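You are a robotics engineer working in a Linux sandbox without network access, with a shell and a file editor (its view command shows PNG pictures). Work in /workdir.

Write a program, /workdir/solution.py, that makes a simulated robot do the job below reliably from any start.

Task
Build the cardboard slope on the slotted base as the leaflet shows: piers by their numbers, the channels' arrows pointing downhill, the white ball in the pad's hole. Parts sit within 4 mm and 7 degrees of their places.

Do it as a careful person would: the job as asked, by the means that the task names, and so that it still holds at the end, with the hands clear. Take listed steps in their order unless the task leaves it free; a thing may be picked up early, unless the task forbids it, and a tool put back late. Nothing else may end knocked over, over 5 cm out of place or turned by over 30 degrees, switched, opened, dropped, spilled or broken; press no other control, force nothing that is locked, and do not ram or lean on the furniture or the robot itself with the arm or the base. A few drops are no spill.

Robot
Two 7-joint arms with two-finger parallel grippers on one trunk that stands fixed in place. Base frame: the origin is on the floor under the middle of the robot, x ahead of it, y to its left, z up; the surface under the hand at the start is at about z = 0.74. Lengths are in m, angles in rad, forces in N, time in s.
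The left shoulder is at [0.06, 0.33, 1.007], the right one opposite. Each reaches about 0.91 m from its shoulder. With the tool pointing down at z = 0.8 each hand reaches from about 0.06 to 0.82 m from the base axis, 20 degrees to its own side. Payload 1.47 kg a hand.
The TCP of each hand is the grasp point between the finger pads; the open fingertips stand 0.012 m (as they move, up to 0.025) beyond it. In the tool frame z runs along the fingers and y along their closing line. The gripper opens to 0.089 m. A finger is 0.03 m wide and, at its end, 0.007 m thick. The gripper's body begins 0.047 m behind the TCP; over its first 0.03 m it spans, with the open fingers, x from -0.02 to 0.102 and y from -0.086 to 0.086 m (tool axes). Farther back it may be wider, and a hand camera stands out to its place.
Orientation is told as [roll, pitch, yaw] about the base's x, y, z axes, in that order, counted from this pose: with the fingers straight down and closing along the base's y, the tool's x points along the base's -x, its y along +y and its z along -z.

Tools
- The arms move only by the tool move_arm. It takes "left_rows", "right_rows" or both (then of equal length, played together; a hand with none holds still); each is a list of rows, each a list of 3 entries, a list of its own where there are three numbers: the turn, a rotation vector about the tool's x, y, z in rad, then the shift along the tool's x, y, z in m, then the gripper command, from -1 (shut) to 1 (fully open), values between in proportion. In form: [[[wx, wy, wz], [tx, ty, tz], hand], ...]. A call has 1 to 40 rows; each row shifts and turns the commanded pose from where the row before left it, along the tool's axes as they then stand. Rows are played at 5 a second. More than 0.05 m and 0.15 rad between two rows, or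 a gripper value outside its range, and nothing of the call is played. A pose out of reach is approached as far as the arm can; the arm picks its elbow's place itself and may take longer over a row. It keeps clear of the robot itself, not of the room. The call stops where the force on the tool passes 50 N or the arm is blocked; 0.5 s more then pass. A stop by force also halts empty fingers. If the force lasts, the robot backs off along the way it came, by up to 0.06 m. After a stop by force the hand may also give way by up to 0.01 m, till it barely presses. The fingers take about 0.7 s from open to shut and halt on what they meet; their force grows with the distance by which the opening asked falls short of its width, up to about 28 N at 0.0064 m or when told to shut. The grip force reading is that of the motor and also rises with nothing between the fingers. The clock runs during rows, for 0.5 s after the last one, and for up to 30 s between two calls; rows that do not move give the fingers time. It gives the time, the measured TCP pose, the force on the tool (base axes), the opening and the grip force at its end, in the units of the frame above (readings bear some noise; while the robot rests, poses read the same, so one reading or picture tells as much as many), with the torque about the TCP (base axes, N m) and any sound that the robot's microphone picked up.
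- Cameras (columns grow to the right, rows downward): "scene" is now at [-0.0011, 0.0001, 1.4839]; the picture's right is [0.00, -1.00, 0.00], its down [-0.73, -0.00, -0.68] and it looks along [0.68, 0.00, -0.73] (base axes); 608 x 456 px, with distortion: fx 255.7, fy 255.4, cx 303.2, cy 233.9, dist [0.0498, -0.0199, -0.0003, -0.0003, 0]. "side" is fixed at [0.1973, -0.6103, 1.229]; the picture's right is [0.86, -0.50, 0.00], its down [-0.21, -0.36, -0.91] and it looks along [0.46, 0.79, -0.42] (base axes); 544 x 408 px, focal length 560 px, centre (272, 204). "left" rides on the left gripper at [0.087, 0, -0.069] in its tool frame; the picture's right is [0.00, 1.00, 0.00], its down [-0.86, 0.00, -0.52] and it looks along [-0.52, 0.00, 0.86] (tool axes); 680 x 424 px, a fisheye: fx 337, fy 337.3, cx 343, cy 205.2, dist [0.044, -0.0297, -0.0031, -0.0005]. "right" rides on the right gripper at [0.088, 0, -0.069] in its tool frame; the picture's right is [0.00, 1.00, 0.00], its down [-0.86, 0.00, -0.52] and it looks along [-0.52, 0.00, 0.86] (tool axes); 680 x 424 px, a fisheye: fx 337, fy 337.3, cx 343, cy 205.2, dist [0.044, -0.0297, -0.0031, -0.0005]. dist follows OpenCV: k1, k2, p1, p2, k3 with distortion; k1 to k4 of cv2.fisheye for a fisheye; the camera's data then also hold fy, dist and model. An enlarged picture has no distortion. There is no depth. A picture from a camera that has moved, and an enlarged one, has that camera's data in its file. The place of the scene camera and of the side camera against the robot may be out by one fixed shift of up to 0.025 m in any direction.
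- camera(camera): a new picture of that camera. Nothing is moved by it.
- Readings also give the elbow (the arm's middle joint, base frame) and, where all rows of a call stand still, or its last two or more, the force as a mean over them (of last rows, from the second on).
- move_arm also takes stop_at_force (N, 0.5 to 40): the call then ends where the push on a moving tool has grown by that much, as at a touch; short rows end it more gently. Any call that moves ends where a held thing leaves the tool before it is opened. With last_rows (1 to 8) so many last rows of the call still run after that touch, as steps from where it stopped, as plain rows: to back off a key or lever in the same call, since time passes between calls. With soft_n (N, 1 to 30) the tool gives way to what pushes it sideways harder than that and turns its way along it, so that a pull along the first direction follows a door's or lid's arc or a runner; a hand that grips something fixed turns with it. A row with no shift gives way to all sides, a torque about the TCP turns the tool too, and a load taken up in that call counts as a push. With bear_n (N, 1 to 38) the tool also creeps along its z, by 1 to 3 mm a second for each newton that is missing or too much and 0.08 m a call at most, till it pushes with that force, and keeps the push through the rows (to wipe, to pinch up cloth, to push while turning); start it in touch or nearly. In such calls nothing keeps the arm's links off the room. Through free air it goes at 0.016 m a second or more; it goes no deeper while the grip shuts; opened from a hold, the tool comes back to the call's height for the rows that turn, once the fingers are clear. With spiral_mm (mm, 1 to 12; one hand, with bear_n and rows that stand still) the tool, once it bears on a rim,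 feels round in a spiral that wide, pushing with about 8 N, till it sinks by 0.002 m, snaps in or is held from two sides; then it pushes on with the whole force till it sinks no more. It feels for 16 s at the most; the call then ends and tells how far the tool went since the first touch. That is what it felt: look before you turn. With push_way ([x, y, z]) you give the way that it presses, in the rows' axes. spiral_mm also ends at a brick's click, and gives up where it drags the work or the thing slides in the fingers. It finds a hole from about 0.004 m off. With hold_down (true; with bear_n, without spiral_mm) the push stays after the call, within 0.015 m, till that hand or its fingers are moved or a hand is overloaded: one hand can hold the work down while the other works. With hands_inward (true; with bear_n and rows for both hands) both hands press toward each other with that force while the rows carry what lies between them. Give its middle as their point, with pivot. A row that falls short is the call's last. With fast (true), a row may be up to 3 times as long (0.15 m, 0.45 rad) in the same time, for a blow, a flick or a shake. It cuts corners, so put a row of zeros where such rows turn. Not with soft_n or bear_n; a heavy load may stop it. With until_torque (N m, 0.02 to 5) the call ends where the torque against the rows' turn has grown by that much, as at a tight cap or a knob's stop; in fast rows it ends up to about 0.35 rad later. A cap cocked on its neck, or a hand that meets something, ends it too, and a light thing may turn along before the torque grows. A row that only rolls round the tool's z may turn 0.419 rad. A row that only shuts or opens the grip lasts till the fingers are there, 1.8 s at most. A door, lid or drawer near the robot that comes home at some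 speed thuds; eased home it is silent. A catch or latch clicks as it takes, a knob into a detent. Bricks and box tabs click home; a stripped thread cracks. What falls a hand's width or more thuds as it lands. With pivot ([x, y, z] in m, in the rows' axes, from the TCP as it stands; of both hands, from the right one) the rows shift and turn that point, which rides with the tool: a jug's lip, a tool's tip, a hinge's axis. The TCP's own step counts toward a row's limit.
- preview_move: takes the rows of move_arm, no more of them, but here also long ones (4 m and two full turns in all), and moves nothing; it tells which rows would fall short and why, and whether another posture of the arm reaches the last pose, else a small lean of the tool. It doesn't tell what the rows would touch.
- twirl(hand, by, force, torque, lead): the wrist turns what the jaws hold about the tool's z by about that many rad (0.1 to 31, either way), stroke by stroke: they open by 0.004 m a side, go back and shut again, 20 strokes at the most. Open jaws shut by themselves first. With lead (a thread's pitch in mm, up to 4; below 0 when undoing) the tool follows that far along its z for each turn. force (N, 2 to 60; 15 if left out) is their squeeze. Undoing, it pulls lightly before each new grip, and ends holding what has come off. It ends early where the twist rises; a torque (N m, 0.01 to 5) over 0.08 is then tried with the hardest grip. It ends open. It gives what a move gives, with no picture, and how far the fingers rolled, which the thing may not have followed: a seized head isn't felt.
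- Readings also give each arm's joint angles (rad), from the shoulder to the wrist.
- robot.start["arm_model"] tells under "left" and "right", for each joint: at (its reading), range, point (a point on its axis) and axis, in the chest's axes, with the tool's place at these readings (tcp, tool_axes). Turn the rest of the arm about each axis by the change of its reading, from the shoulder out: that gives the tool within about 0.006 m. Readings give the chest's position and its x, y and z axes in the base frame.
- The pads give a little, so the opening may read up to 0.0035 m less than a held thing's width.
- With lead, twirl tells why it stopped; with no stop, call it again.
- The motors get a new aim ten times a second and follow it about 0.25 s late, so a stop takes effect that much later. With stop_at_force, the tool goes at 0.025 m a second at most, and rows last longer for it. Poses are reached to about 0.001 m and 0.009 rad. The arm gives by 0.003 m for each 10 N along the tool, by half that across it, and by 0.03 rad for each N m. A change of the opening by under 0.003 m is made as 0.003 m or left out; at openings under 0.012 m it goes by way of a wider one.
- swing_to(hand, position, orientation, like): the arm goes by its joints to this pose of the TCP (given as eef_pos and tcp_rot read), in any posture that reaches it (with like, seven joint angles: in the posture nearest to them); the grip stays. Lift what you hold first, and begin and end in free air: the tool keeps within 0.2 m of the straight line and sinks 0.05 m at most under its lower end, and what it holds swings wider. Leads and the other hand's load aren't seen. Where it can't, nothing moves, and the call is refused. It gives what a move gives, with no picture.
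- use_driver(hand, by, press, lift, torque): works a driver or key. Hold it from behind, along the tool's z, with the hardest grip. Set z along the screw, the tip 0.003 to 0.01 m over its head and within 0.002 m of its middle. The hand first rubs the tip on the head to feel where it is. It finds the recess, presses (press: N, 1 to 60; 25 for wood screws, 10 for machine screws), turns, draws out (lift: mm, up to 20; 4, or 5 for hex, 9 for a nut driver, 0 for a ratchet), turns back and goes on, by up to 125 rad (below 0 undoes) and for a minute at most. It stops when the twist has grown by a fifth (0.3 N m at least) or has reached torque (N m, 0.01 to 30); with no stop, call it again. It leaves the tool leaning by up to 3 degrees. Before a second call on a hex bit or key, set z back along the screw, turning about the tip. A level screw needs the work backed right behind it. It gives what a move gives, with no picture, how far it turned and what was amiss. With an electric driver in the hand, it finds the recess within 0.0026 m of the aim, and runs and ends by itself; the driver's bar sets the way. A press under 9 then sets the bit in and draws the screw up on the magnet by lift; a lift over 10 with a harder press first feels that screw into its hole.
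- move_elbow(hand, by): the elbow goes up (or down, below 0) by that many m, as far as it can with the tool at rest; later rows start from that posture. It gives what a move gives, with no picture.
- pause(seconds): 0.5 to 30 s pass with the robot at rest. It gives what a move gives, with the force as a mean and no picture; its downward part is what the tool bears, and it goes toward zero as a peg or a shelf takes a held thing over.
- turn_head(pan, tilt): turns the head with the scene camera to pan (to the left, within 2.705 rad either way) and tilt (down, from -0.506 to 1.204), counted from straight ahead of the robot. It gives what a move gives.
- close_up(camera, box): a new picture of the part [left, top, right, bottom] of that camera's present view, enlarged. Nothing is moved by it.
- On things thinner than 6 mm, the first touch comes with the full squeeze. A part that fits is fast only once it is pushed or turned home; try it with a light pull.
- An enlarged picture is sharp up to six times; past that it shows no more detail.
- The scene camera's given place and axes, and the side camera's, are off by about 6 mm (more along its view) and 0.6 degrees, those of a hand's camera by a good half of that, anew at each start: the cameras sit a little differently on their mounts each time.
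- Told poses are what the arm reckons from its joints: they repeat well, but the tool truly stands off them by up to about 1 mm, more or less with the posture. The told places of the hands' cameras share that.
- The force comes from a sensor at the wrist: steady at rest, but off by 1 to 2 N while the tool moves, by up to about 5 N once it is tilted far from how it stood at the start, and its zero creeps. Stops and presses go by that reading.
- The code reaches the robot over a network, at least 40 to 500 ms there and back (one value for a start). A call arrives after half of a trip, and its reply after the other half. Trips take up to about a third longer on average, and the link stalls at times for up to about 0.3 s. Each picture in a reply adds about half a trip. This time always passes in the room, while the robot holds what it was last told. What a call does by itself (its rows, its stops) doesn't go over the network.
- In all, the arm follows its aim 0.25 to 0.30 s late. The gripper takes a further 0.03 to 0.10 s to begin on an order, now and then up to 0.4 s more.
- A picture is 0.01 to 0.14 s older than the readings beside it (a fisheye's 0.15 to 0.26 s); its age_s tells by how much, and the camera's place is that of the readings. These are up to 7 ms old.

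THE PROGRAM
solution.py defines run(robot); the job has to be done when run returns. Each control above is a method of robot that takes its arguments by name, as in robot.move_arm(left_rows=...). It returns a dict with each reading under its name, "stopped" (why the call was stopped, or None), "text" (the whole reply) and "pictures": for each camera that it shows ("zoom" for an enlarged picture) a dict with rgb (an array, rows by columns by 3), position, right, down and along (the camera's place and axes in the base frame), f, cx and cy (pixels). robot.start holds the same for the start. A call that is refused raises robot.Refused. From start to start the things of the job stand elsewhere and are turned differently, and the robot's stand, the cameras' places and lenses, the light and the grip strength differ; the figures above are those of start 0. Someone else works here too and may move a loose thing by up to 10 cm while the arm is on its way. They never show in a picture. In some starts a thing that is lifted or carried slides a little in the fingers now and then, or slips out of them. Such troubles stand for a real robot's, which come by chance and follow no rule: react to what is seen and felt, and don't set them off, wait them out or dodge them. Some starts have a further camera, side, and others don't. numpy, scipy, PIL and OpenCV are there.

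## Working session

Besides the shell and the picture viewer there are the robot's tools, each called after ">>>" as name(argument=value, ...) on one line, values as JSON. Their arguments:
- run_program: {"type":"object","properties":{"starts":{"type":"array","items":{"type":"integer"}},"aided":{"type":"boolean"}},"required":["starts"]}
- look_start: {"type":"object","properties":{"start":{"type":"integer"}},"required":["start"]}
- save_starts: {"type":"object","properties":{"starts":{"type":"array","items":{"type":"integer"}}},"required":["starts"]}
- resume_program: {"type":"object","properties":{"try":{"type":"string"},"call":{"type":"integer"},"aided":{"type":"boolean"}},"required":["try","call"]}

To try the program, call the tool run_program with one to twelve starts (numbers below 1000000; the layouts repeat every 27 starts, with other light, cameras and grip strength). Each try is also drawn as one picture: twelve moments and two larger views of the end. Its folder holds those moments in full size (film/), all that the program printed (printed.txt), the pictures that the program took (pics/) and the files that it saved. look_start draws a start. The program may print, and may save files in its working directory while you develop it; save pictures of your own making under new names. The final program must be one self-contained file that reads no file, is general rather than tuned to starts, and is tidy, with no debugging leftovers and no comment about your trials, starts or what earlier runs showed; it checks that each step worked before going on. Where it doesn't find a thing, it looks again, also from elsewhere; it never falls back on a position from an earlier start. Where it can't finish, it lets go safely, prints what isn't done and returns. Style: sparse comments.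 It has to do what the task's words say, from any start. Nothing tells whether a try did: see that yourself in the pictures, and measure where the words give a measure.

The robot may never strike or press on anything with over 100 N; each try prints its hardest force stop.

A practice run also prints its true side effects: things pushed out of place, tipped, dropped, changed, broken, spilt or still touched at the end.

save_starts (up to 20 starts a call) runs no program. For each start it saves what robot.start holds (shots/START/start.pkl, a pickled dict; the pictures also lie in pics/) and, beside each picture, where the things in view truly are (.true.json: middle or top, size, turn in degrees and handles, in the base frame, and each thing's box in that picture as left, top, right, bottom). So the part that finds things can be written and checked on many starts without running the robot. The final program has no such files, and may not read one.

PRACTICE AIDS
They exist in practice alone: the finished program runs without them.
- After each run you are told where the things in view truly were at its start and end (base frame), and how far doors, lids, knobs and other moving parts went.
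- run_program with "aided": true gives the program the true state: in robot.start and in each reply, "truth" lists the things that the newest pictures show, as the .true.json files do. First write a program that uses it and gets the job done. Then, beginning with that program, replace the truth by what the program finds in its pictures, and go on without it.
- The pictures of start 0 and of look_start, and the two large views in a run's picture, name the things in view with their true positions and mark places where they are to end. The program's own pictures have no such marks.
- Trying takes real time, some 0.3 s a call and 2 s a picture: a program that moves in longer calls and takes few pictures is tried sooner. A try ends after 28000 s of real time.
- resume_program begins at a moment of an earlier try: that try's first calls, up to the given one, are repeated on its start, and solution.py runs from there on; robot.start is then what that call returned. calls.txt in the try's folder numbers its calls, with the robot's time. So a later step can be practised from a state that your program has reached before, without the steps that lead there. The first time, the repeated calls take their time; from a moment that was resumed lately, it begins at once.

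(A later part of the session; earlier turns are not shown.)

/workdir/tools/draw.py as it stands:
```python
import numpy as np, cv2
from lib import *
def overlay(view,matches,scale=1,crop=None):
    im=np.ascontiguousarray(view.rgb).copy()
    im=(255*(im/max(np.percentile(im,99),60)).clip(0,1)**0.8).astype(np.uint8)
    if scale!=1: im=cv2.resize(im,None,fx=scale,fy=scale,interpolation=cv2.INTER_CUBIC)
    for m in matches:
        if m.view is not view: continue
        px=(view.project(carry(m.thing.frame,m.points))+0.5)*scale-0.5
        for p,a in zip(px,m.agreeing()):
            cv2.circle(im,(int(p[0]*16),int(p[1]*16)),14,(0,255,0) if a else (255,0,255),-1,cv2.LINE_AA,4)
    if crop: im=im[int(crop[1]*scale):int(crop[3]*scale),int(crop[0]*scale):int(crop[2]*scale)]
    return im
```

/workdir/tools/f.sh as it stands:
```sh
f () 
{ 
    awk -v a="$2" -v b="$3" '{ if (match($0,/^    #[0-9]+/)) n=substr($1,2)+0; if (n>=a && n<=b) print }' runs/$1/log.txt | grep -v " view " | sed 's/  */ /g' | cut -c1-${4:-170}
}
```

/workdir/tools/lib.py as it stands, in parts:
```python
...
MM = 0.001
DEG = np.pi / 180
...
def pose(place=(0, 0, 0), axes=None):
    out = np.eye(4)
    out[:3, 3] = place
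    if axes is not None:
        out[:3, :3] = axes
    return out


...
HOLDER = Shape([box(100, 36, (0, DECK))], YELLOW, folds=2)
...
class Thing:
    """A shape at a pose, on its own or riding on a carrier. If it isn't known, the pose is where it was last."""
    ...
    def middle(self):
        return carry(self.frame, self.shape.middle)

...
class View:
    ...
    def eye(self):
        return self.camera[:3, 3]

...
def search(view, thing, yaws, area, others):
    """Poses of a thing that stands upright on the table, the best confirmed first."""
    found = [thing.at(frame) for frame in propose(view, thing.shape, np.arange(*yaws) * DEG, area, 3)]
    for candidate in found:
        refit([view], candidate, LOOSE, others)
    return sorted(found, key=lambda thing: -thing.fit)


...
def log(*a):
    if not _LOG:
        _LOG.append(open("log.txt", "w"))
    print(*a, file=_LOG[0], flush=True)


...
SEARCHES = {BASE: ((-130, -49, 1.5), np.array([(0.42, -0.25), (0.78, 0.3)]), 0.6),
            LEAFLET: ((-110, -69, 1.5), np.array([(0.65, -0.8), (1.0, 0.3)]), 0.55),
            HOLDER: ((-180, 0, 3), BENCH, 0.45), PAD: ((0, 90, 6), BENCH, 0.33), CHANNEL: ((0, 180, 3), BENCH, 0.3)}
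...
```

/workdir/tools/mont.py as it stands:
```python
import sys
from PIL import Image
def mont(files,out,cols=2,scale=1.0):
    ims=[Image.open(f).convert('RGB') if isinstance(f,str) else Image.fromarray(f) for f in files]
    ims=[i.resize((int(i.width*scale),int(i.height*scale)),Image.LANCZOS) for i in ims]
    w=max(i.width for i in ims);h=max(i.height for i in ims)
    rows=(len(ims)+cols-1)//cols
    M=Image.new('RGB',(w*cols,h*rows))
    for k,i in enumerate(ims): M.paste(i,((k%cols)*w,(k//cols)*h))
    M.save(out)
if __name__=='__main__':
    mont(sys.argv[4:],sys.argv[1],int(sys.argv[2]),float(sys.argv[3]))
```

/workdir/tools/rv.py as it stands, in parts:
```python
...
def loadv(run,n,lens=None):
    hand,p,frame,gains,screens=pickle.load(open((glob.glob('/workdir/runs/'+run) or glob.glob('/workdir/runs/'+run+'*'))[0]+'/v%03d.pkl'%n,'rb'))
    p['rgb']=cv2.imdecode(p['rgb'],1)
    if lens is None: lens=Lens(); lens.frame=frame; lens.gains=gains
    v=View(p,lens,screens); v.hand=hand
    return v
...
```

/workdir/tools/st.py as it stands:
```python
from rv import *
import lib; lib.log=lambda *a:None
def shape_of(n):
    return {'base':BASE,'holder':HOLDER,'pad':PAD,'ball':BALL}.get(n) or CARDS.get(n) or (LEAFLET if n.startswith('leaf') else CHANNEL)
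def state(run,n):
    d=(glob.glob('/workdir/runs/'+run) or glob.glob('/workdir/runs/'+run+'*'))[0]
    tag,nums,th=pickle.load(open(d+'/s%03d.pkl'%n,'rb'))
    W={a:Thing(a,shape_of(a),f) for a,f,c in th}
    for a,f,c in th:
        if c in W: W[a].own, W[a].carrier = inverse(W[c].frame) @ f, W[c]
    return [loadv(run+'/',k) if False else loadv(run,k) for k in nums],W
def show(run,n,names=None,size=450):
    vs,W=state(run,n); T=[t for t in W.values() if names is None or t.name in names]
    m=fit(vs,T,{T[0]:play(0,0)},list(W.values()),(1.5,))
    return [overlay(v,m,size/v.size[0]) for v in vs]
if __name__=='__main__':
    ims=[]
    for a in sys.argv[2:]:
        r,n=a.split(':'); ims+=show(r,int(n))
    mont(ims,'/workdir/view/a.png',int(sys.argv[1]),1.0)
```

>>> run_program(starts=[39,40,41,42,43,44,45,46,47,48,49,51], aided=true)

```text
start 39: the program ran to its end; ended at 606 s after 311 calls; force stops 0; side effects: none; picture: runs/039_start39/film.png
truly, at the start (base frame, m): card pier middle [0.654, 0.136, 0.798], turned -108.0 degrees; card pier middle [0.691, 0.25, 0.79], turned -108.0 degrees; card pier middle [0.641, 0.098, 0.776], turned -108.0 degrees; card pier middle [0.679, 0.212, 0.769], turned -108.0 degrees; card backstop middle [0.666, 0.174, 0.776], turned -108.0 degrees; card channel middle [0.674, -0.073, 0.749], turned 92.0 degrees; card channel middle [0.729, -0.12, 0.749], turned -91.0 degrees; target pad middle [0.626, -0.307, 0.748], turned 4.0 degrees; white ball middle [0.831, -0.296, 0.749], turned 63.0 degrees; metal spacer middle [0.576, -0.398, 0.76], turned -90.0 degrees; orange ball middle [0.532, -0.422, 0.755], turned 90.0 degrees; metal spacer middle [0.624, -0.398, 0.76], turned -90.0 degrees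; metal spacer middle [0.576, -0.446, 0.76], turned -90.0 degrees
truly, at the end (base frame, m): card pier middle [0.559, 0.2, 0.798], turned -90.0 degrees; card pier middle [0.559, 0.09, 0.79], turned -90.0 degrees; card pier middle [0.559, 0.04, 0.776], turned -90.0 degrees; card pier middle [0.559, -0.07, 0.769], turned -90.0 degrees; card backstop middle [0.56, -0.155, 0.776], turned -90.0 degrees; card channel middle [0.559, 0.145, 0.836], turned -90.0 degrees; card channel middle [0.559, -0.015, 0.793], turned -90.0 degrees; target pad middle [0.56, -0.117, 0.766], turned 1.0 degrees; white ball middle [0.56, -0.117, 0.781], turned -7.0 degrees; metal spacer middle [0.576, -0.398, 0.76], turned -90.0 degrees; metal spacer middle [0.624, -0.398, 0.76], turned -90.0 degrees; orange ball middle [0.532, -0.422, 0.755], turned 90.0 degrees; metal spacer middle [0.576, -0.446, 0.76], turned -90.0 degrees; metal spacer middle [0.624, -0.446, 0.76], turned -90.0 degrees; orange ball middle [0.532, -0.47, 0.755], turned 90.0 degrees; metal spacer middle [0.576, -0.494, 0.76], turned -90.0 degrees
The slope is built.

start 40: the program ran to its end; ended at 497 s after 274 calls; force stops 0; side effects: none; picture: runs/039_start40/film.png
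truly, at the start (base frame, m): card pier middle [0.654, 0.211, 0.798], turned -81.0 degrees; card pier middle [0.636, 0.33, 0.79], turned -81.0 degrees; card pier middle [0.66, 0.172, 0.776], turned -81.0 degrees; card pier middle [0.642, 0.29, 0.769], turned -81.0 degrees; card backstop middle [0.648, 0.251, 0.776], turned -81.0 degrees; card channel middle [0.641, -0.085, 0.749], turned -105.0 degrees; card channel middle [0.726, -0.114, 0.749], turned -95.0 degrees; target pad middle [0.567, -0.282, 0.748], turned 74.0 degrees; white ball middle [0.664, -0.295, 0.749], turned -18.0 degrees; pier holder middle [0.648, 0.251, 0.749], turned -81.0 degrees; cardboard slope leaflet middle [0.884, 0.089, 0.873], turned -94.0 degrees
truly, at the end (base frame, m): card pier middle [0.559, 0.2, 0.798], turned -90.0 degrees; card pier middle [0.559, 0.09, 0.79], turned -90.0 degrees; card pier middle [0.559, 0.039, 0.776], turned -90.0 degrees; card pier middle [0.559, -0.07, 0.769], turned -90.0 degrees; card backstop middle [0.559, -0.155, 0.776], turned -90.0 degrees; card channel middle [0.559, 0.143, 0.836], turned -90.0 degrees; card channel middle [0.56, -0.017, 0.793], turned -90.0 degrees; target pad middle [0.559, -0.117, 0.766], turned 90.0 degrees; white ball middle [0.559, -0.117, 0.781], turned -7.0 degrees; metal spacer middle [0.576, -0.398, 0.76], turned -90.0 degrees; metal spacer middle [0.624, -0.398, 0.76], turned -90.0 degrees; orange ball middle [0.532, -0.422, 0.755], turned 90.0 degrees; metal spacer middle [0.576, -0.446, 0.76], turned -90.0 degrees; metal spacer middle [0.624, -0.446, 0.76], turned -90.0 degrees; orange ball middle [0.532, -0.47, 0.755], turned 90.0 degrees; metal spacer middle [0.576, -0.494, 0.76], turned -90.0 degrees
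Trying again: the pier 1 didn't stay in its place
The slope is built.

start 41: the program ran to its end; ended at 438 s after 245 calls; force stops 0; side effects: none; picture: runs/039_start41/film.png
truly, at the start (base frame, m): card pier middle [0.655, 0.157, 0.798], turned -86.0 degrees; card pier middle [0.647, 0.277, 0.79], turned -86.0 degrees; card pier middle [0.658, 0.118, 0.776], turned -86.0 degrees; card pier middle [0.65, 0.237, 0.769], turned -86.0 degrees; card backstop middle [0.653, 0.197, 0.776], turned -86.0 degrees; card channel middle [0.653, -0.085, 0.749], turned 113.0 degrees; card channel middle [0.751, -0.157, 0.749], turned -92.0 degrees; target pad middle [0.492, -0.192, 0.748], turned -13.0 degrees; white ball middle [0.654, -0.349, 0.749], turned -35.0 degrees; pier holder middle [0.653, 0.197, 0.749], turned -86.0 degrees; metal spacer middle [0.576, -0.448, 0.76], turned -90.0 degrees; orange ball middle [0.532, -0.472, 0.755], turned 90.0 degrees
truly, at the end (base frame, m): card pier middle [0.559, 0.15, 0.798], turned -90.0 degrees; card pier middle [0.559, 0.04, 0.79], turned -90.0 degrees; card pier middle [0.559, -0.01, 0.776], turned -90.0 degrees; card pier middle [0.56, -0.12, 0.769], turned -90.0 degrees; card backstop middle [0.56, -0.205, 0.776], turned -90.0 degrees; card channel middle [0.559, 0.094, 0.836], turned -90.0 degrees; card channel middle [0.559, -0.065, 0.793], turned -90.0 degrees; target pad middle [0.559, -0.168, 0.766], turned -90.0 degrees; white ball middle [0.559, -0.168, 0.781], turned -23.0 degrees; metal spacer middle [0.576, -0.448, 0.76], turned -90.0 degrees; metal spacer middle [0.624, -0.448, 0.76], turned -90.0 degrees; orange ball middle [0.532, -0.472, 0.755], turned 90.0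 degrees; metal spacer middle [0.576, -0.496, 0.76], turned -90.0 degrees; metal spacer middle [0.624, -0.496, 0.76], turned -90.0 degrees; orange ball middle [0.532, -0.52, 0.755], turned 90.0 degrees; metal spacer middle [0.576, -0.544, 0.76], turned -90.0 degrees
The slope is built.

start 42: the program ran to its end; ended at 407 s after 238 calls; force stops 0; side effects: none; picture: runs/039_start42/film.png
truly, at the start (base frame, m): card pier middle [0.668, 0.265, 0.798], turned -76.0 degrees; card pier middle [0.638, 0.382, 0.79], turned -76.0 degrees; card pier middle [0.678, 0.227, 0.776], turned -76.0 degrees; card pier middle [0.648, 0.343, 0.769], turned -76.0 degrees; card backstop middle [0.658, 0.304, 0.776], turned -76.0 degrees; card channel middle [0.625, -0.12, 0.749], turned -116.0 degrees; card channel middle [0.726, -0.045, 0.749], turned -77.0 degrees; target pad middle [0.507, -0.166, 0.748], turned -63.0 degrees; white ball middle [0.801, -0.202, 0.749], turned -117.0 degrees; metal spacer middle [0.576, -0.348, 0.76], turned -90.0 degrees; orange ball middle [0.532, -0.372, 0.755], turned 90.0 degrees; metal spacer middle [0.624, -0.348, 0.76], turned -90.0 degrees; metal spacer middle [0.576, -0.396, 0.76], turned -90.0 degrees; orange ball middle [0.532, -0.42, 0.755], turned 90.0 degrees; ball rest middle [0.724, -0.215, 0.745], turned -90.0 degrees; metal spacer middle [0.624, -0.396, 0.76], turned -90.0 degrees
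truly, at the end (base frame, m): card pier middle [0.559, 0.25, 0.798], turned -90.0 degrees; card pier middle [0.559, 0.14, 0.79], turned -90.0 degrees; card pier middle [0.559, 0.09, 0.776], turned -90.0 degrees; card pier middle [0.559, -0.02, 0.769], turned -90.0 degrees; card backstop middle [0.559, -0.105, 0.776], turned -90.0 degrees; card channel middle [0.559, 0.035, 0.793], turned -90.0 degrees; card channel middle [0.558, 0.193, 0.836], turned -90.0 degrees; target pad middle [0.56, -0.068, 0.766], turned -90.0 degrees; white ball middle [0.56, -0.068, 0.781], turned 174.0 degrees; metal spacer middle [0.576, -0.348, 0.76], turned -90.0 degrees; metal spacer middle [0.624, -0.348, 0.76], turned -90.0 degrees; orange ball middle [0.532, -0.372, 0.755], turned 90.0 degrees; metal spacer middle [0.576, -0.396, 0.76], turned -90.0 degrees; metal spacer middle [0.624, -0.396, 0.76], turned -90.0 degrees; orange ball middle [0.532, -0.42, 0.755], turned 90.0 degrees; metal spacer middle [0.576, -0.444, 0.76], turned -90.0 degrees
The slope is built.

start 43: the program ran to its end; ended at 498 s after 231 calls; force stops 0; side effects: none; picture: runs/039_start43/film.png
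truly, at the start (base frame, m): card pier middle [0.652, 0.235, 0.798], turned -71.0 degrees; card pier middle [0.613, 0.348, 0.79], turned -71.0 degrees; card pier middle [0.665, 0.197, 0.776], turned -71.0 degrees; card pier middle [0.626, 0.31, 0.769], turned -71.0 degrees; card backstop middle [0.639, 0.273, 0.776], turned -71.0 degrees; card channel middle [0.658, -0.07, 0.749], turned -87.0 degrees; card channel middle [0.729, -0.092, 0.749], turned -89.0 degrees; target pad middle [0.513, -0.247, 0.748], turned 170.0 degrees; white ball middle [0.802, -0.24, 0.749], turned -48.0 degrees; pier holder middle [0.639, 0.273, 0.749], turned -71.0 degrees; metal spacer middle [0.576, -0.398, 0.76], turned -90.0 degrees; orange ball middle [0.532, -0.422, 0.755], turned 90.0 degrees; metal spacer middle [0.624, -0.398, 0.76], turned -90.0 degrees; ball rest middle [0.724, -0.265, 0.745], turned -90.0 degrees
truly, at the end (base frame, m): card pier middle [0.559, 0.197, 0.798], turned -90.0 degrees; card pier middle [0.559, 0.09, 0.79], turned -91.0 degrees; card pier middle [0.559, 0.04, 0.776], turned -90.0 degrees; card pier middle [0.559, -0.07, 0.769], turned -90.0 degrees; card backstop middle [0.559, -0.155, 0.776], turned -90.0 degrees; card channel middle [0.559, 0.144, 0.836], turned -90.0 degrees; card channel middle [0.558, -0.015, 0.793], turned -90.0 degrees; target pad middle [0.559, -0.118, 0.766], turned 180.0 degrees; white ball middle [0.559, -0.118, 0.781], turned -153.0 degrees; metal spacer middle [0.576, -0.398, 0.76], turned -90.0 degrees; metal spacer middle [0.624, -0.398, 0.76], turned -90.0 degrees; orange ball middle [0.532, -0.422, 0.755], turned 90.0 degrees; metal spacer middle [0.576, -0.446, 0.76], turned -90.0 degrees; metal spacer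 middle [0.624, -0.446, 0.76], turned -90.0 degrees; orange ball middle [0.532, -0.47, 0.755], turned 90.0 degrees; metal spacer middle [0.576, -0.494, 0.76], turned -90.0 degrees
The slope is built.

start 44: the program ran to its end; ended at 3011 s after 1361 calls; force stops 0; side effects: none; picture: runs/039_start44/film.png
truly, at the start (base frame, m): card pier middle [0.692, 0.19, 0.798], turned -104.0 degrees; card pier middle [0.722, 0.307, 0.79], turned -104.0 degrees; card pier middle [0.682, 0.152, 0.776], turned -104.0 degrees; card pier middle [0.712, 0.268, 0.769], turned -104.0 degrees; card backstop middle [0.702, 0.229, 0.776], turned -104.0 degrees; card channel middle [0.656, -0.026, 0.749], turned 93.0 degrees; card channel middle [0.724, -0.032, 0.749], turned 89.0 degrees; target pad middle [0.535, -0.253, 0.748], turned -76.0 degrees; white ball middle [0.713, -0.167, 0.749], turned 82.0 degrees; pier holder middle [0.702, 0.229, 0.749], turned -104.0 degrees
truly, at the end (base frame, m): card pier middle [0.558, 0.2, 0.798], turned -90.0 degrees; card pier middle [0.559, -0.155, 0.79], turned -90.0 degrees; card pier middle [0.559, 0.04, 0.776], turned -90.0 degrees; card pier middle [0.559, -0.07, 0.769], turned -90.0 degrees; card backstop middle [0.703, 0.229, 0.776], turned -104.0 degrees; card channel middle [0.557, 0.144, 0.833], turned -91.0 degrees; card channel middle [0.559, -0.018, 0.792], turned -90.0 degrees; target pad middle [0.559, -0.118, 0.766], turned -90.0 degrees; white ball middle [0.559, -0.118, 0.781], turned 60.0 degrees; ball rest middle [0.724, -0.265, 0.745], turned -90.0 degrees; metal spacer middle [0.576, -0.398, 0.76], turned -90.0 degrees; metal spacer middle [0.624, -0.398, 0.76], turned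 -90.0 degrees; orange ball middle [0.532, -0.422, 0.755], turned 90.0 degrees; pier holder middle [0.702, 0.229, 0.749], turned -104.0 degrees; metal spacer middle [0.576, -0.446, 0.76], turned -90.0 degrees; catch dish middle [0.714, -0.385, 0.748], turned -90.0 degrees
Trying again: the pier 1 isn't where it was
Trying again: the fingers missed the pier 1
Trying again: the fingers missed the pier 2
solution.py:1902: UserWarning: Gimbal lock detected. Setting third angle to zero since it is not possible to uniquely determine all angles.
  self.transfer(plan, failed)
Trying again: the fingers missed the pier 2
Trying again: the pier 2 isn't where it was
Trying again: the pier 2 isn't where it was
Trying again: the fingers missed the pier 2
Trying again: the pier 2 isn't where it was
Trying again: the fingers missed the pier 2
Trying again: the pier 2 isn't where it was
Trying again: the fingers missed the pier 2
Trying again: the fingers missed the pier 2
Trying again: the pier 3 didn't stay in its place
Trying again: the fingers missed the backstop
Trying again: the backstop didn't stay in its place
Trying again: the backstop isn't where it was
Trying again: the backstop isn't where it was
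Trying again: the backstop won't go in
Trying again: the backstop isn't where it was
Trying again: the backstop didn't stay in its place
Trying again: the backstop didn't stay in its place
Trying again: the lower channel slipped from the fingers
The slope is built.

start 45: the program ran to its end; ended at 404 s after 238 calls; force stops 0; side effects: none; picture: runs/039_start45/film.png
truly, at the start (base frame, m): card pier middle [0.675, 0.15, 0.798], turned -94.0 degrees; card pier middle [0.683, 0.27, 0.79], turned -94.0 degrees; card pier middle [0.672, 0.11, 0.776], turned -94.0 degrees; card pier middle [0.68, 0.23, 0.769], turned -94.0 degrees; card backstop middle [0.678, 0.19, 0.776], turned -94.0 degrees; card channel middle [0.655, -0.044, 0.749], turned -88.0 degrees; card channel middle [0.718, -0.071, 0.749], turned -87.0 degrees; target pad middle [0.578, -0.189, 0.748], turned -103.0 degrees; white ball middle [0.847, -0.16, 0.749], turned -52.0 degrees; metal spacer middle [0.576, -0.348, 0.76], turned -90.0 degrees; orange ball middle [0.532, -0.372, 0.755], turned 90.0 degrees; metal spacer middle [0.624, -0.348, 0.76], turned -90.0 degrees; metal spacer middle [0.576, -0.396, 0.76], turned -90.0 degrees; pier holder middle [0.678, 0.19, 0.749], turned -94.0 degrees; orange ball middle [0.532, -0.42, 0.755], turned 90.0 degrees; metal spacer middle [0.624, -0.396, 0.76], turned -90.0 degrees
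truly, at the end (base frame, m): card pier middle [0.559, 0.25, 0.798], turned -90.0 degrees; card pier middle [0.559, 0.14, 0.79], turned -90.0 degrees; card pier middle [0.559, 0.09, 0.776], turned -90.0 degrees; card pier middle [0.559, -0.02, 0.769], turned -90.0 degrees; card backstop middle [0.559, -0.105, 0.776], turned -90.0 degrees; card channel middle [0.56, 0.033, 0.793], turned -90.0 degrees; card channel middle [0.559, 0.194, 0.836], turned -90.0 degrees; target pad middle [0.559, -0.068, 0.766], turned -90.0 degrees; white ball middle [0.559, -0.068, 0.781], turned -169.0 degrees; metal spacer middle [0.576, -0.348, 0.76], turned -90.0 degrees; metal spacer middle [0.624, -0.348, 0.76], turned -90.0 degrees; orange ball middle [0.532, -0.372, 0.755], turned 90.0 degrees; metal spacer middle [0.576, -0.396, 0.76], turned -90.0 degrees; metal spacer middle [0.624, -0.396, 0.76], turned -90.0 degrees; orange ball middle [0.532, -0.42, 0.755], turned 90.0 degrees; metal spacer middle [0.576, -0.444, 0.76], turned -90.0 degrees
The slope is built.

start 46: the program ran to its end; ended at 529 s after 302 calls; force stops 0; side effects: none; picture: runs/039_start46/film.png
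truly, at the start (base frame, m): card pier middle [0.682, 0.163, 0.798], turned -95.0 degrees; card pier middle [0.692, 0.282, 0.79], turned -95.0 degrees; card pier middle [0.679, 0.123, 0.776], turned -95.0 degrees; card pier middle [0.689, 0.242, 0.769], turned -95.0 degrees; card backstop middle [0.685, 0.202, 0.776], turned -95.0 degrees; card channel middle [0.616, -0.043, 0.749], turned 82.0 degrees; card channel middle [0.7, -0.024, 0.749], turned -98.0 degrees; target pad middle [0.481, -0.212, 0.748], turned -25.0 degrees; white ball middle [0.806, -0.104, 0.749], turned -100.0 degrees; orange ball middle [0.532, -0.322, 0.755], turned 90.0 degrees; metal spacer middle [0.576, -0.298, 0.76], turned -90.0 degrees; metal spacer middle [0.576, -0.346, 0.76], turned -90.0 degrees; metal spacer middle [0.624, -0.298, 0.76], turned -90.0 degrees; orange ball middle [0.532, -0.37, 0.755], turned 90.0 degrees; metal spacer middle [0.624, -0.346, 0.76], turned -90.0 degrees; peg board middle [0.579, -0.37, 0.749], turned -90.0 degrees
truly, at the end (base frame, m): card pier middle [0.559, 0.3, 0.798], turned -90.0 degrees; card pier middle [0.559, 0.19, 0.79], turned -90.0 degrees; card pier middle [0.559, 0.14, 0.776], turned -90.0 degrees; card pier middle [0.559, 0.03, 0.769], turned -90.0 degrees; card backstop middle [0.559, -0.055, 0.776], turned -90.0 degrees; card channel middle [0.559, 0.243, 0.836], turned -90.0 degrees; card channel middle [0.559, 0.085, 0.793], turned -90.0 degrees; target pad middle [0.558, -0.018, 0.766], turned 0.0 degrees; white ball middle [0.558, -0.018, 0.781], turned 174.0 degrees; metal spacer middle [0.576, -0.298, 0.76], turned -90.0 degrees; metal spacer middle [0.624, -0.298, 0.76], turned -90.0 degrees; orange ball middle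 [0.532, -0.322, 0.755], turned 90.0 degrees; metal spacer middle [0.576, -0.346, 0.76], turned -90.0 degrees; metal spacer middle [0.624, -0.346, 0.76], turned -90.0 degrees; orange ball middle [0.532, -0.37, 0.755], turned 90.0 degrees; metal spacer middle [0.576, -0.394, 0.76], turned -90.0 degrees
Trying again: the backstop slipped from the fingers
Trying again: the upper channel slipped from the fingers
Trying again: the left arm was stopped: stopped in row 1 (left hand): the held thing left the tool; the commanded pose is now the measured one
The slope is built.

start 47: the program ran to its end; ended at 560 s after 295 calls; force stops 0; side effects: none; picture: runs/039_start47/film.png
truly, at the start (base frame, m): card pier middle [0.713, 0.142, 0.798], turned -88.0 degrees; card pier middle [0.709, 0.262, 0.79], turned -88.0 degrees; card pier middle [0.714, 0.102, 0.776], turned -88.0 degrees; card pier middle [0.71, 0.222, 0.769], turned -88.0 degrees; card backstop middle [0.712, 0.182, 0.776], turned -88.0 degrees; card channel middle [0.709, -0.196, 0.749], turned -101.0 degrees; card channel middle [0.781, -0.125, 0.749], turned -89.0 degrees; target pad middle [0.567, -0.367, 0.748], turned -96.0 degrees; white ball middle [0.629, -0.289, 0.749], turned 162.0 degrees; metal spacer middle [0.626, -0.448, 0.76], turned -90.0 degrees; orange ball middle [0.582, -0.472, 0.755], turned 90.0 degrees; metal spacer middle [0.674, -0.448, 0.76], turned -90.0 degrees
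truly, at the end (base frame, m): card pier middle [0.609, 0.15, 0.798], turned -90.0 degrees; card pier middle [0.609, 0.04, 0.79], turned -90.0 degrees; card pier middle [0.609, -0.011, 0.776], turned -90.0 degrees; card pier middle [0.61, -0.121, 0.769], turned -90.0 degrees; card backstop middle [0.609, -0.205, 0.776], turned -90.0 degrees; card channel middle [0.61, -0.068, 0.793], turned -90.0 degrees; card channel middle [0.609, 0.094, 0.836], turned -91.0 degrees; target pad middle [0.609, -0.168, 0.766], turned -90.0 degrees; white ball middle [0.609, -0.168, 0.781], turned 134.0 degrees; metal spacer middle [0.626, -0.448, 0.76], turned -90.0 degrees; orange ball middle [0.582, -0.472, 0.755], turned 90.0 degrees; metal spacer middle [0.626, -0.496, 0.76], turned -90.0 degrees; metal spacer middle [0.674, -0.448, 0.76], turned -90.0 degrees; orange ball middle [0.582, -0.52, 0.755], turned 90.0 degrees; metal spacer middle [0.674, -0.496, 0.76], turned -90.0 degrees; metal spacer middle [0.626, -0.544, 0.76], turned -90.0 degrees
Trying again: the pier 1 slipped from the fingers
Trying again: the upper channel slipped from the fingers
The slope is built.

start 48: the program ran to its end; ended at 465 s after 260 calls; force stops 0; side effects: none; picture: runs/039_start48/film.png
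truly, at the start (base frame, m): card pier middle [0.686, 0.031, 0.798], turned -103.0 degrees; card pier middle [0.714, 0.148, 0.79], turned -103.0 degrees; card pier middle [0.677, -0.008, 0.776], turned -103.0 degrees; card pier middle [0.704, 0.109, 0.769], turned -103.0 degrees; card backstop middle [0.695, 0.07, 0.776], turned -103.0 degrees; card channel middle [0.658, -0.219, 0.749], turned -75.0 degrees; card channel middle [0.743, -0.214, 0.749], turned -77.0 degrees; target pad middle [0.601, -0.387, 0.748], turned -131.0 degrees; white ball middle [0.864, -0.337, 0.749], turned 109.0 degrees; pier holder middle [0.695, 0.07, 0.749], turned -103.0 degrees
truly, at the end (base frame, m): card pier middle [0.559, 0.1, 0.798], turned -90.0 degrees; card pier middle [0.559, -0.01, 0.79], turned -90.0 degrees; card pier middle [0.559, -0.06, 0.776], turned -90.0 degrees; card pier middle [0.559, -0.17, 0.769], turned -90.0 degrees; card backstop middle [0.559, -0.255, 0.776], turned -90.0 degrees; card channel middle [0.559, 0.043, 0.836], turned -90.0 degrees; card channel middle [0.559, -0.116, 0.793], turned -90.0 degrees; target pad middle [0.559, -0.218, 0.766], turned -91.0 degrees; white ball middle [0.559, -0.218, 0.781], turned 17.0 degrees; metal spacer middle [0.576, -0.498, 0.76], turned -90.0 degrees; metal spacer middle [0.624, -0.498, 0.76], turned -90.0 degrees; orange ball middle [0.532, -0.522, 0.755], turned 90.0 degrees; metal spacer middle [0.576, -0.546, 0.76], turned -90.0 degrees; metal spacer middle [0.624, -0.546, 0.76], turned -90.0 degrees; orange ball middle [0.532, -0.57, 0.755], turned 90.0 degrees; metal spacer middle [0.576, -0.594, 0.76], turned -90.0 degrees
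The slope is built.

start 49: the program ran to its end; ended at 479 s after 272 calls; force stops 0; side effects: none; picture: runs/039_start49/film.png
truly, at the start (base frame, m): card pier middle [0.7, 0.2, 0.798], turned -81.0 degrees; card pier middle [0.681, 0.318, 0.79], turned -81.0 degrees; card pier middle [0.706, 0.16, 0.776], turned -81.0 degrees; card pier middle [0.687, 0.279, 0.769], turned -81.0 degrees; card backstop middle [0.694, 0.239, 0.776], turned -81.0 degrees; card channel middle [0.65, -0.008, 0.749], turned 77.0 degrees; card channel middle [0.721, -0.13, 0.749], turned -92.0 degrees; target pad middle [0.514, -0.216, 0.748], turned -83.0 degrees; white ball middle [0.833, -0.27, 0.749], turned -70.0 degrees; metal spacer middle [0.576, -0.398, 0.76], turned -90.0 degrees; pier holder middle [0.694, 0.239, 0.749], turned -81.0 degrees; metal spacer middle [0.624, -0.398, 0.76], turned -90.0 degrees; orange ball middle [0.532, -0.422, 0.755], turned 90.0 degrees; ball rest middle [0.724, -0.265, 0.745], turned -90.0 degrees; metal spacer middle [0.576, -0.446, 0.76], turned -90.0 degrees; metal spacer middle [0.624, -0.446, 0.76], turned -90.0 degrees
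truly, at the end (base frame, m): card pier middle [0.559, 0.2, 0.798], turned -90.0 degrees; card pier middle [0.559, 0.09, 0.79], turned -90.0 degrees; card pier middle [0.559, 0.04, 0.776], turned -89.0 degrees; card pier middle [0.559, -0.07, 0.769], turned -90.0 degrees; card backstop middle [0.559, -0.155, 0.776], turned -90.0 degrees; card channel middle [0.56, 0.145, 0.836], turned -90.0 degrees; card channel middle [0.559, -0.015, 0.793], turned -90.0 degrees; target pad middle [0.559, -0.117, 0.766], turned 0.0 degrees; white ball middle [0.559, -0.117, 0.781], turned -153.0 degrees; metal spacer middle [0.576, -0.398, 0.76], turned -90.0 degrees; metal spacer middle [0.624, -0.398, 0.76], turned -90.0 degrees; orange ball middle [0.532, -0.422, 0.755], turned 90.0 degrees; metal spacer middle [0.576, -0.446, 0.76], turned -90.0 degrees; metal spacer middle [0.624, -0.446, 0.76], turned -90.0 degrees; orange ball middle [0.532, -0.47, 0.755], turned 90.0 degrees; metal spacer middle [0.576, -0.494, 0.76], turned -90.0 degrees
Trying again: the upper channel isn't where it was
The slope is built.

start 51: the program ran to its end; ended at 489 s after 231 calls; force stops 0; side effects: none; picture: runs/039_start51/film.png
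truly, at the start (base frame, m): card pier middle [0.665, 0.09, 0.798], turned -112.0 degrees; card pier middle [0.71, 0.201, 0.79], turned -112.0 degrees; card pier middle [0.65, 0.052, 0.776], turned -112.0 degrees; card pier middle [0.695, 0.164, 0.769], turned -112.0 degrees; card backstop middle [0.68, 0.127, 0.776], turned -112.0 degrees; card channel middle [0.64, -0.144, 0.749], turned -96.0 degrees; card channel middle [0.726, -0.138, 0.749], turned -99.0 degrees; target pad middle [0.519, -0.244, 0.748], turned -151.0 degrees; white ball middle [0.848, -0.276, 0.749], turned 83.0 degrees; pier holder middle [0.68, 0.127, 0.749], turned -112.0 degrees; metal spacer middle [0.576, -0.398, 0.76], turned -90.0 degrees; orange ball middle [0.532, -0.422, 0.755], turned 90.0 degrees; metal spacer middle [0.624, -0.398, 0.76], turned -90.0 degrees; metal spacer middle [0.576, -0.446, 0.76], turned -90.0 degrees; orange ball middle [0.532, -0.47, 0.755], turned 90.0 degrees
truly, at the end (base frame, m): card pier middle [0.559, 0.2, 0.798], turned -90.0 degrees; card pier middle [0.559, 0.09, 0.79], turned -90.0 degrees; card pier middle [0.559, 0.04, 0.776], turned -90.0 degrees; card pier middle [0.559, -0.07, 0.769], turned -90.0 degrees; card backstop middle [0.559, -0.155, 0.776], turned -90.0 degrees; card channel middle [0.56, 0.144, 0.836], turned -90.0 degrees; card channel middle [0.559, -0.015, 0.793], turned -90.0 degrees; target pad middle [0.558, -0.118, 0.766], turned -90.0 degrees; white ball middle [0.848, -0.276, 0.749], turned 83.0 degrees; metal spacer middle [0.576, -0.398, 0.76], turned -90.0 degrees; metal spacer middle [0.624, -0.398, 0.76], turned -90.0 degrees; orange ball middle [0.532, -0.422, 0.755], turned 90.0 degrees; metal spacer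 middle [0.576, -0.446, 0.76], turned -90.0 degrees; metal spacer middle [0.624, -0.446, 0.76], turned -90.0 degrees; orange ball middle [0.532, -0.47, 0.755], turned 90.0 degrees; metal spacer middle [0.576, -0.494, 0.76], turned -90.0 degrees
Trying again: the pad isn't where it was
The slope is built.
```

```bash
cd /workdir; python tools/brief.py 039 | sed 's/\[#[0-9]* NOTE tilt[^]]*\]//g; s/  */ /g' | cut -c1-600; source tools/f.sh; f 039_start44 0 75 180 | grep -v "^ #"
```

```text
039_start39: P1:L P2:L~ P3:L P4:L~ [#119 poor pier 4 0.64] pad:R~ B:L~ [#170 poor backstop 0.68] lo:R~ up:R ball:R [#251 NOTE review lower channel 0.97 [3. 1.4 0.4] [ 1.5 -0.2 0.2] top 3.2 vs truth [-0.5 -0.9 0.] up:R15>t lo:R up:R #307 604s
039_start40: P1:L~ [#53 didn't stay in its place] {f027 0.96 e1 t3 z798} P1:L P2:L P3:L P4:L pad:R B:L~ lo:R~ up:R ball:R #270 496s
039_start41: P1:L P2:L~ P3:L~ P4:L pad:R~ B:L~ lo:R up:R ball:R #241 436s
039_start42: P1:L P2:L P3:L P4:L pad:R B:L~ lo:R up:L ball:R #234 406s
039_start43: P1:L P2:L P3:L~ [#94 poor pier 3 0.57] P4:L pad:R B:L lo:R up:R ball:R #227 494s
039_start44: P1:L [#33 gone] P1:L [#49 missed] {f021 0.71 e1 t0 z798} P1:L P2:L [#97 missed] {f035 0.92 e79} P2:L56>t [#119 missed] {f041 0.41 e80} {f044 0.39 e79} {f049 0.45 e2 t0 z790} {f052 0.84 e79} P2:L56>t [#163 gone] {f058 0.38 e80} {f061 0.38 e80} {f066 0.46 e2 t0 z790} {f069 0.84 e79} P2:L56>t [#207 gone] {f075 0.37 e79} {f078 0.42 e79} {f083 0.44 e2 t0 z790} {f086 0.83 e79} P2:L56>t [#258 missed] {f092 0.41 e79} {f095 0.41 e79} {f100 0.44 e1 t0 z790} {f103 0.87 e79} P2:L56>t [#300 gone] {f108 0.41 e79} {f111 0.41 e79} {f116 0.44 e1 t0 z790} {f119 0.87 e79} P2:R59>t [#350 missed] {f12
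039_start45: P1:L~ P2:L P3:L P4:L pad:R B:L lo:R up:R ball:R #234 403s
039_start46: P1:L P2:L~ P3:L P4:L pad:R~ B:L [#161 slip] {f059 0.9 e1 t41 z784} B:L~ lo:R up:L31 [#234 slip] [#235 the left arm was stopped: stopped in row 1 (left hand): the held thing left the tool] up:L ball:R #298 528s
039_start47: P1:L [#41 slip] {f019 0.99 e1 t0 z798} P1:L~ P2:L P3:L [#110 poor pier 3 0.66]~ [#115 poor pier 3 0.69] P4:L~ [#144 poor pier 4 0.65] pad:R~ B:L~ lo:R up:R25 [#239 slip] up:R25 ball:R #291 559s
039_start48: P1:L~ P2:L P3:R P4:L pad:R~ B:R~ lo:R up:R ball:R #256 463s
039_start49: P1:L P2:L P3:L~ [#94 poor pier 3 0.7] P4:L pad:R~ B:L~ lo:R up:R [#205 gone] up:R ball:R #268 478s
039_start51: P1:L P2:L P3:L P4:L pad:R [#127 gone] pad:L~ B:L~ [#174 poor backstop 0.62] lo:R up:R [#223 STUCK there is no way to grip] #227 487s
seek base 0.88 [562.3 33.4 738.1] [ -0.3 1.3 -89.5]
seek leaflet 1 0.92 [ 791.5 -543.8 740. ] [ -0. 0. -89.6]
seek leaflet 2 0.86 [781. 68.7 739.9] [ 0. -0.1 -87.8]
seek holder 0.55 [633.4 -40.7 740. ] [ -0. -0. -87.1]
calibrated right 0.99 [559.2 30.2 740. ] [ 0. 0. -90.1] lens [ 1.6 4.2 -3.5] [-0.1 0.1 0.3]
seek pad 0.99 [ 534.9 -253.1 740. ] [ 0. 0. 13.4]
 confirm pad 0.98 [ 0.5 0.4 -0.7] [0.2 0.1 0.2] vs truth [ 0.3 0.4 -0.7]
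seek lower channel 0.94 [652.8 -28.7 739.9] [ 0. 0. 92.4]
 confirm lower channel 0.84 [-0. -0.1 -0. ] [-0. 0. 0.1] vs truth [-3.1 -2.7 0.4]
seek upper channel 0.6 [725.7 -31.5 739.9] [ 0. 0. 88.6]
 confirm upper channel 0.84 [0.6 0.9 0. ] [-0.1 0.1 0.1] vs truth [0.8 1.1 0.4]
seek ball 1.0 [ 713. -166.6 749.5] [0. 0. 0.]
 confirm ball 1.0 [0.5 0.6 0. ] [0. 0. 0.] vs truth [0.5 1. 0.5]
calibrated left 0.99 [558.9 28.6 740. ] [ 0. 0. -90.] lens [-0.4 2.8 -9.7] [-0. -0.1 0.2]
order [-7159. -7324. -8114. -8280.]
holder 0.22 [636.3 -43.3 740. ] [ 0. 0. -87.4] ['1 0.01', '2 0.02', '3 0.02', '4 0.00', 'p 0.02']
== pier 1 left cost 1.4 grip [ 0. -1.7 88.7] [-180. -10. 90.] open 20 to base [558.9 198.6 746. ] [ 0. 0. -90.]
 holder fit 0.32 
 confirm pier 1 0.0 [-1.2 -2. 0. ] [-0. 0. -0.] vs truth [ -57.8 -232.1 0. ]
SETBACK pier 1 the pier 1 isn't where it was
FIND holder [634. -42. 749.]
seek holder 0.84 [706. 231.1 739.9] [ -0. -0.1 -104.8]
== pier 1 left cost 0.1 grip [ 0. 0. 88.8] [-180. 0. 90.] open 20 to base [558.9 198.6 746. ] [ 0. 0. -90.]
 holder fit 0.83 vs truth [ 0.2 -0.1 -0.1]
 confirm pier 1 0.47 [ 3.1 -3.1 -0. ] [ 0. -0.2 0.4] vs truth [10.3 39.2 -0.1]
 holder fit 0.84 vs truth [-0.5 -0.7 -0.1]
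 confirm pier 1 0.44 [ 0.7 -0.5 -0. ] [-0. -0.3 -0.1] vs truth [ 9.7 38.8 -0.1]
 at grip [ 0.1 -0.6 -0.3] [ 0.2 0. -0.3] 
SETBACK pier 1 the fingers missed the pier 1
FIND pier 1 [702. 229. 798.]
NOTE unwind left [-0.34 0.03 0.62 1.71 -0.05 1.33 -2.76]
 fallen pier 1 0.71 [692.2 189.5 745.3] [ -0.2 0.2 -104.8] vs truth [ 0.3 -0.7 -0.7] {'centre': [0.692, 0.19, 0.798], 'yaw': -104.0, 'tilt': 0, 'foot_top_z': [0.746, 0.85]}
== pier 1 left cost 2.4 grip [ 0. -2.2 94.6] [-180. -10. 90.] open 20 to base [558.9 198.6 746. ] [ 0. 0. -90.]
NOTE unwind left [ 0.53 0.52 -0.62 1.42 0.31 1.29 1.46]
 holder fit 0.73 vs truth [-0.3 0.3 -0.1]
 confirm pier 1 0.57 [-1.1 -0.9 0. ] [-0. 0.3 0.5] vs truth [-0.1 0.4 -0.1]
 holder fit 0.73 vs truth [ 0.1 -0.4 -0.1]
 confirm pier 1 0.56 [0.6 0.5 0. ] [0. 0.1 0.1] vs truth [ 0.2 -0.3 -0.1]
 at grip [-0.1 0.6 0.9] [0.1 0.1 0. ] 
```

```bash
cd /workdir/tools; cat rv.py; grep -n "view" ../runs/039_start44/log.txt | head -4; ls ../runs/039_start44/pics | head -5
```

```text
import sys,pickle,glob; sys.path.insert(0,'/workdir/tools')
from lib import *
from draw import overlay
from mont import mont
def loadv(run,n,lens=None):
    hand,p,frame,gains,screens=pickle.load(open((glob.glob('/workdir/runs/'+run) or glob.glob('/workdir/runs/'+run+'*'))[0]+'/v%03d.pkl'%n,'rb'))
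    p['rgb']=cv2.imdecode(p['rgb'],1)
    if lens is None: lens=Lens(); lens.frame=frame; lens.gains=gains
    v=View(p,lens,screens); v.hand=hand
    return v
def tonepic(v,k,lo,hi): return np.dstack([((v.tones[k]-lo)/(hi-lo)*255).clip(0,255).astype(np.uint8)]*3)
if __name__=='__main__':
    mont([loadv(sys.argv[1],int(n)).rgb for n in sys.argv[4:]],'/workdir/view/a.png',int(sys.argv[2]),float(sys.argv[3]))
5:    #5 view 1 left
6:    #6 view 2 right
13:    #9 view 3 right
15:    #11 view 4 right
000_left.json
000_left.png
000_right.json
000_right.png
000_scene.json
```

```bash
cd /workdir/tools; python rv.py 039_start44 2 1.0 1 2
```

```text
(no output)
```

View /workdir/view/a.png

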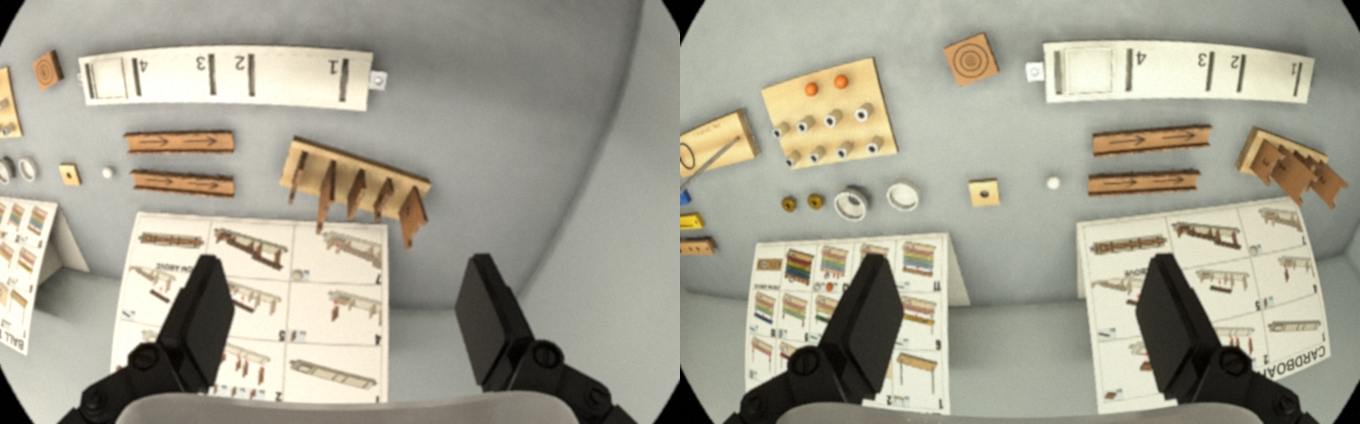

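```bash
cd /workdir/tools; cat > thold.py <<'EOF'
from st import *
import re,time
def frames(d):
    out={}
    for l in open(d+'/log.txt'):
        m=re.match(r'seek (.*?) ([\d.]+) \[([^\]]*)\] \[([^\]]*)\]',l)
        if m and m.group(1) not in out: out[m.group(1)]=pose(np.array(m.group(3).split(),float)*MM,Rotation.from_euler('xyz',np.array(m.group(4).split(),float)*DEG).as_matrix())
        if l.startswith('=='): break
    return out
if __name__=='__main__':
  for d in sorted(sum([glob.glob('../runs/%s'%r) for r in sys.argv[1:]],[])):
    run=d.split('/')[-1]; F=frames(d)
    if 'leaflet 2' not in F: continue
    v=loadv(run,1)
    others=[Thing(n,shape_of(n),F[n]) for n in ('base','leaflet 1','leaflet 2')]
    h=Thing('holder',HOLDER,np.eye(4))
    yaws,area,_=SEARCHES[HOLDER]
    r=search(v,h,yaws,area,others)
    line=[l for l in open(d+'/log.txt') if l.startswith('holder')][0].split()[1]
    print(run,line,*['%.2f %s'%(t.fit,np.round(t.middle[:2]*1000)) for t in r])
EOF
python thold.py '039_*' '033_*' '024_*'
```

```text
024_start14 1.0 0.87 [657. 199.] 0.35 [ 729. -175.] 0.21 [719. 122.]
024_start15 1.0 0.83 [656. 308.] 0.45 [ 592. -117.] 0.37 [702. -62.]
024_start16 1.0 0.84 [642. 277.] 0.54 [636. -84.] 0.35 [ 706. -105.]
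024_start17 1.0 0.80 [697. 227.] 0.37 [677. -44.] 0.36 [746. -51.]
024_start18 1.0 0.79 [684. 190.] 0.51 [636. -61.] 0.21 [709. -87.]
024_start19 1.0 0.85 [679. 199.] 0.66 [663. -39.] 0.50 [582. -59.]
024_start20 1.0 0.86 [711. 177.] 0.42 [ 682. -215.] 0.42 [ 758. -149.]
024_start21 0.99 0.83 [696.  70.] 0.38 [ 635. -230.] 0.26 [728. -29.]
024_start22 0.27 0.88 [700. 244.] 0.51 [628. -12.] 0.37 [ 701. -139.]
024_start23 1.0 0.85 [654. 139.] 0.51 [633. -35.] 0.39 [ 706. -138.]
024_start24 0.99 0.79 [682. 126.] 0.50 [ 617. -161.] 0.23 [ 709. -156.]
024_start25 1.0 0.82 [668. 310.] 0.62 [601.  21.] 0.36 [679.  49.]
033_start27 0.32 0.81 [650. 252.] 0.45 [721.  -6.] 0.40 [642. -74.]
033_start28 1.0 0.78 [661. 290.] 0.40 [710.  61.] 0.40 [642. -40.]
033_start29 0.99 0.88 [664. 254.] 0.42 [ 615. -183.] 0.06 [719.  69.]
033_start30 0.99 0.88 [687. 198.] 0.62 [687. -68.] 0.60 [610. -46.]
033_start31 1.0 0.87 [719. 113.] 0.46 [ 638. -133.] 0.43 [ 706. -164.]
033_start32 1.0 0.78 [673. 293.] 0.37 [698. -88.] 0.36 [748. -86.]
033_start33 1.0 0.89 [710. 246.] 0.44 [ 710. -163.] 0.36 [654. -81.]
033_start34 1.0 0.69 [685. 119.] 0.47 [ 628. -130.] 0.42 [ 688. -127.]
033_start35 1.0 0.88 [708. 309.] 0.48 [ 642. -149.] 0.32 [723. -60.]
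033_start36 0.99 0.51 [690. 234.] 0.47 [619. -41.] 0.43 [696. -37.]
033_start37 0.99 0.87 [702. 215.] 0.50 [ 615. -115.] 0.33 [ 704. -142.]
033_start38 0.33 0.85 [672. 200.] 0.47 [635. -24.] 0.38 [713. -99.]
039_start39 1.0 0.83 [668. 170.] 0.50 [701. -94.] 0.36 [652. -95.]
039_start40 0.99 0.85 [650. 254.] 0.54 [613. -93.] 0.41 [ 701. -126.]
039_start41 1.0 0.90 [658. 201.] 0.36 [ 729. -170.] 0.24 [724. 124.]
039_start42 0.99 0.85 [663. 302.] 0.46 [ 601. -128.] 0.37 [712. -71.]
039_start43 0.99 0.87 [637. 271.] 0.42 [ 752. -114.] 0.39 [681. -90.]
039_start44 0.22 0.55 [633. -41.] 0.53 [704. 230.] 0.36 [699. -44.]
039_start45 1.0 0.68 [679. 189.] 0.50 [630. -62.] 0.37 [693. -89.]
039_start46 1.0 0.86 [687. 200.] 0.37 [725. -46.] 0.34 [641. -65.]
039_start47 0.99 0.86 [710. 180.] 0.41 [ 680. -209.] 0.40 [ 755. -143.]
039_start48 1.0 0.87 [698.  69.] 0.44 [752.  18.] 0.33 [729. -29.]
039_start49 1.0 0.88 [695. 241.] 0.51 [621. -14.] 0.37 [ 691. -144.]
039_start51 0.99 0.85 [689. 129.] 0.48 [ 622. -156.] 0.22 [ 714. -153.]
```

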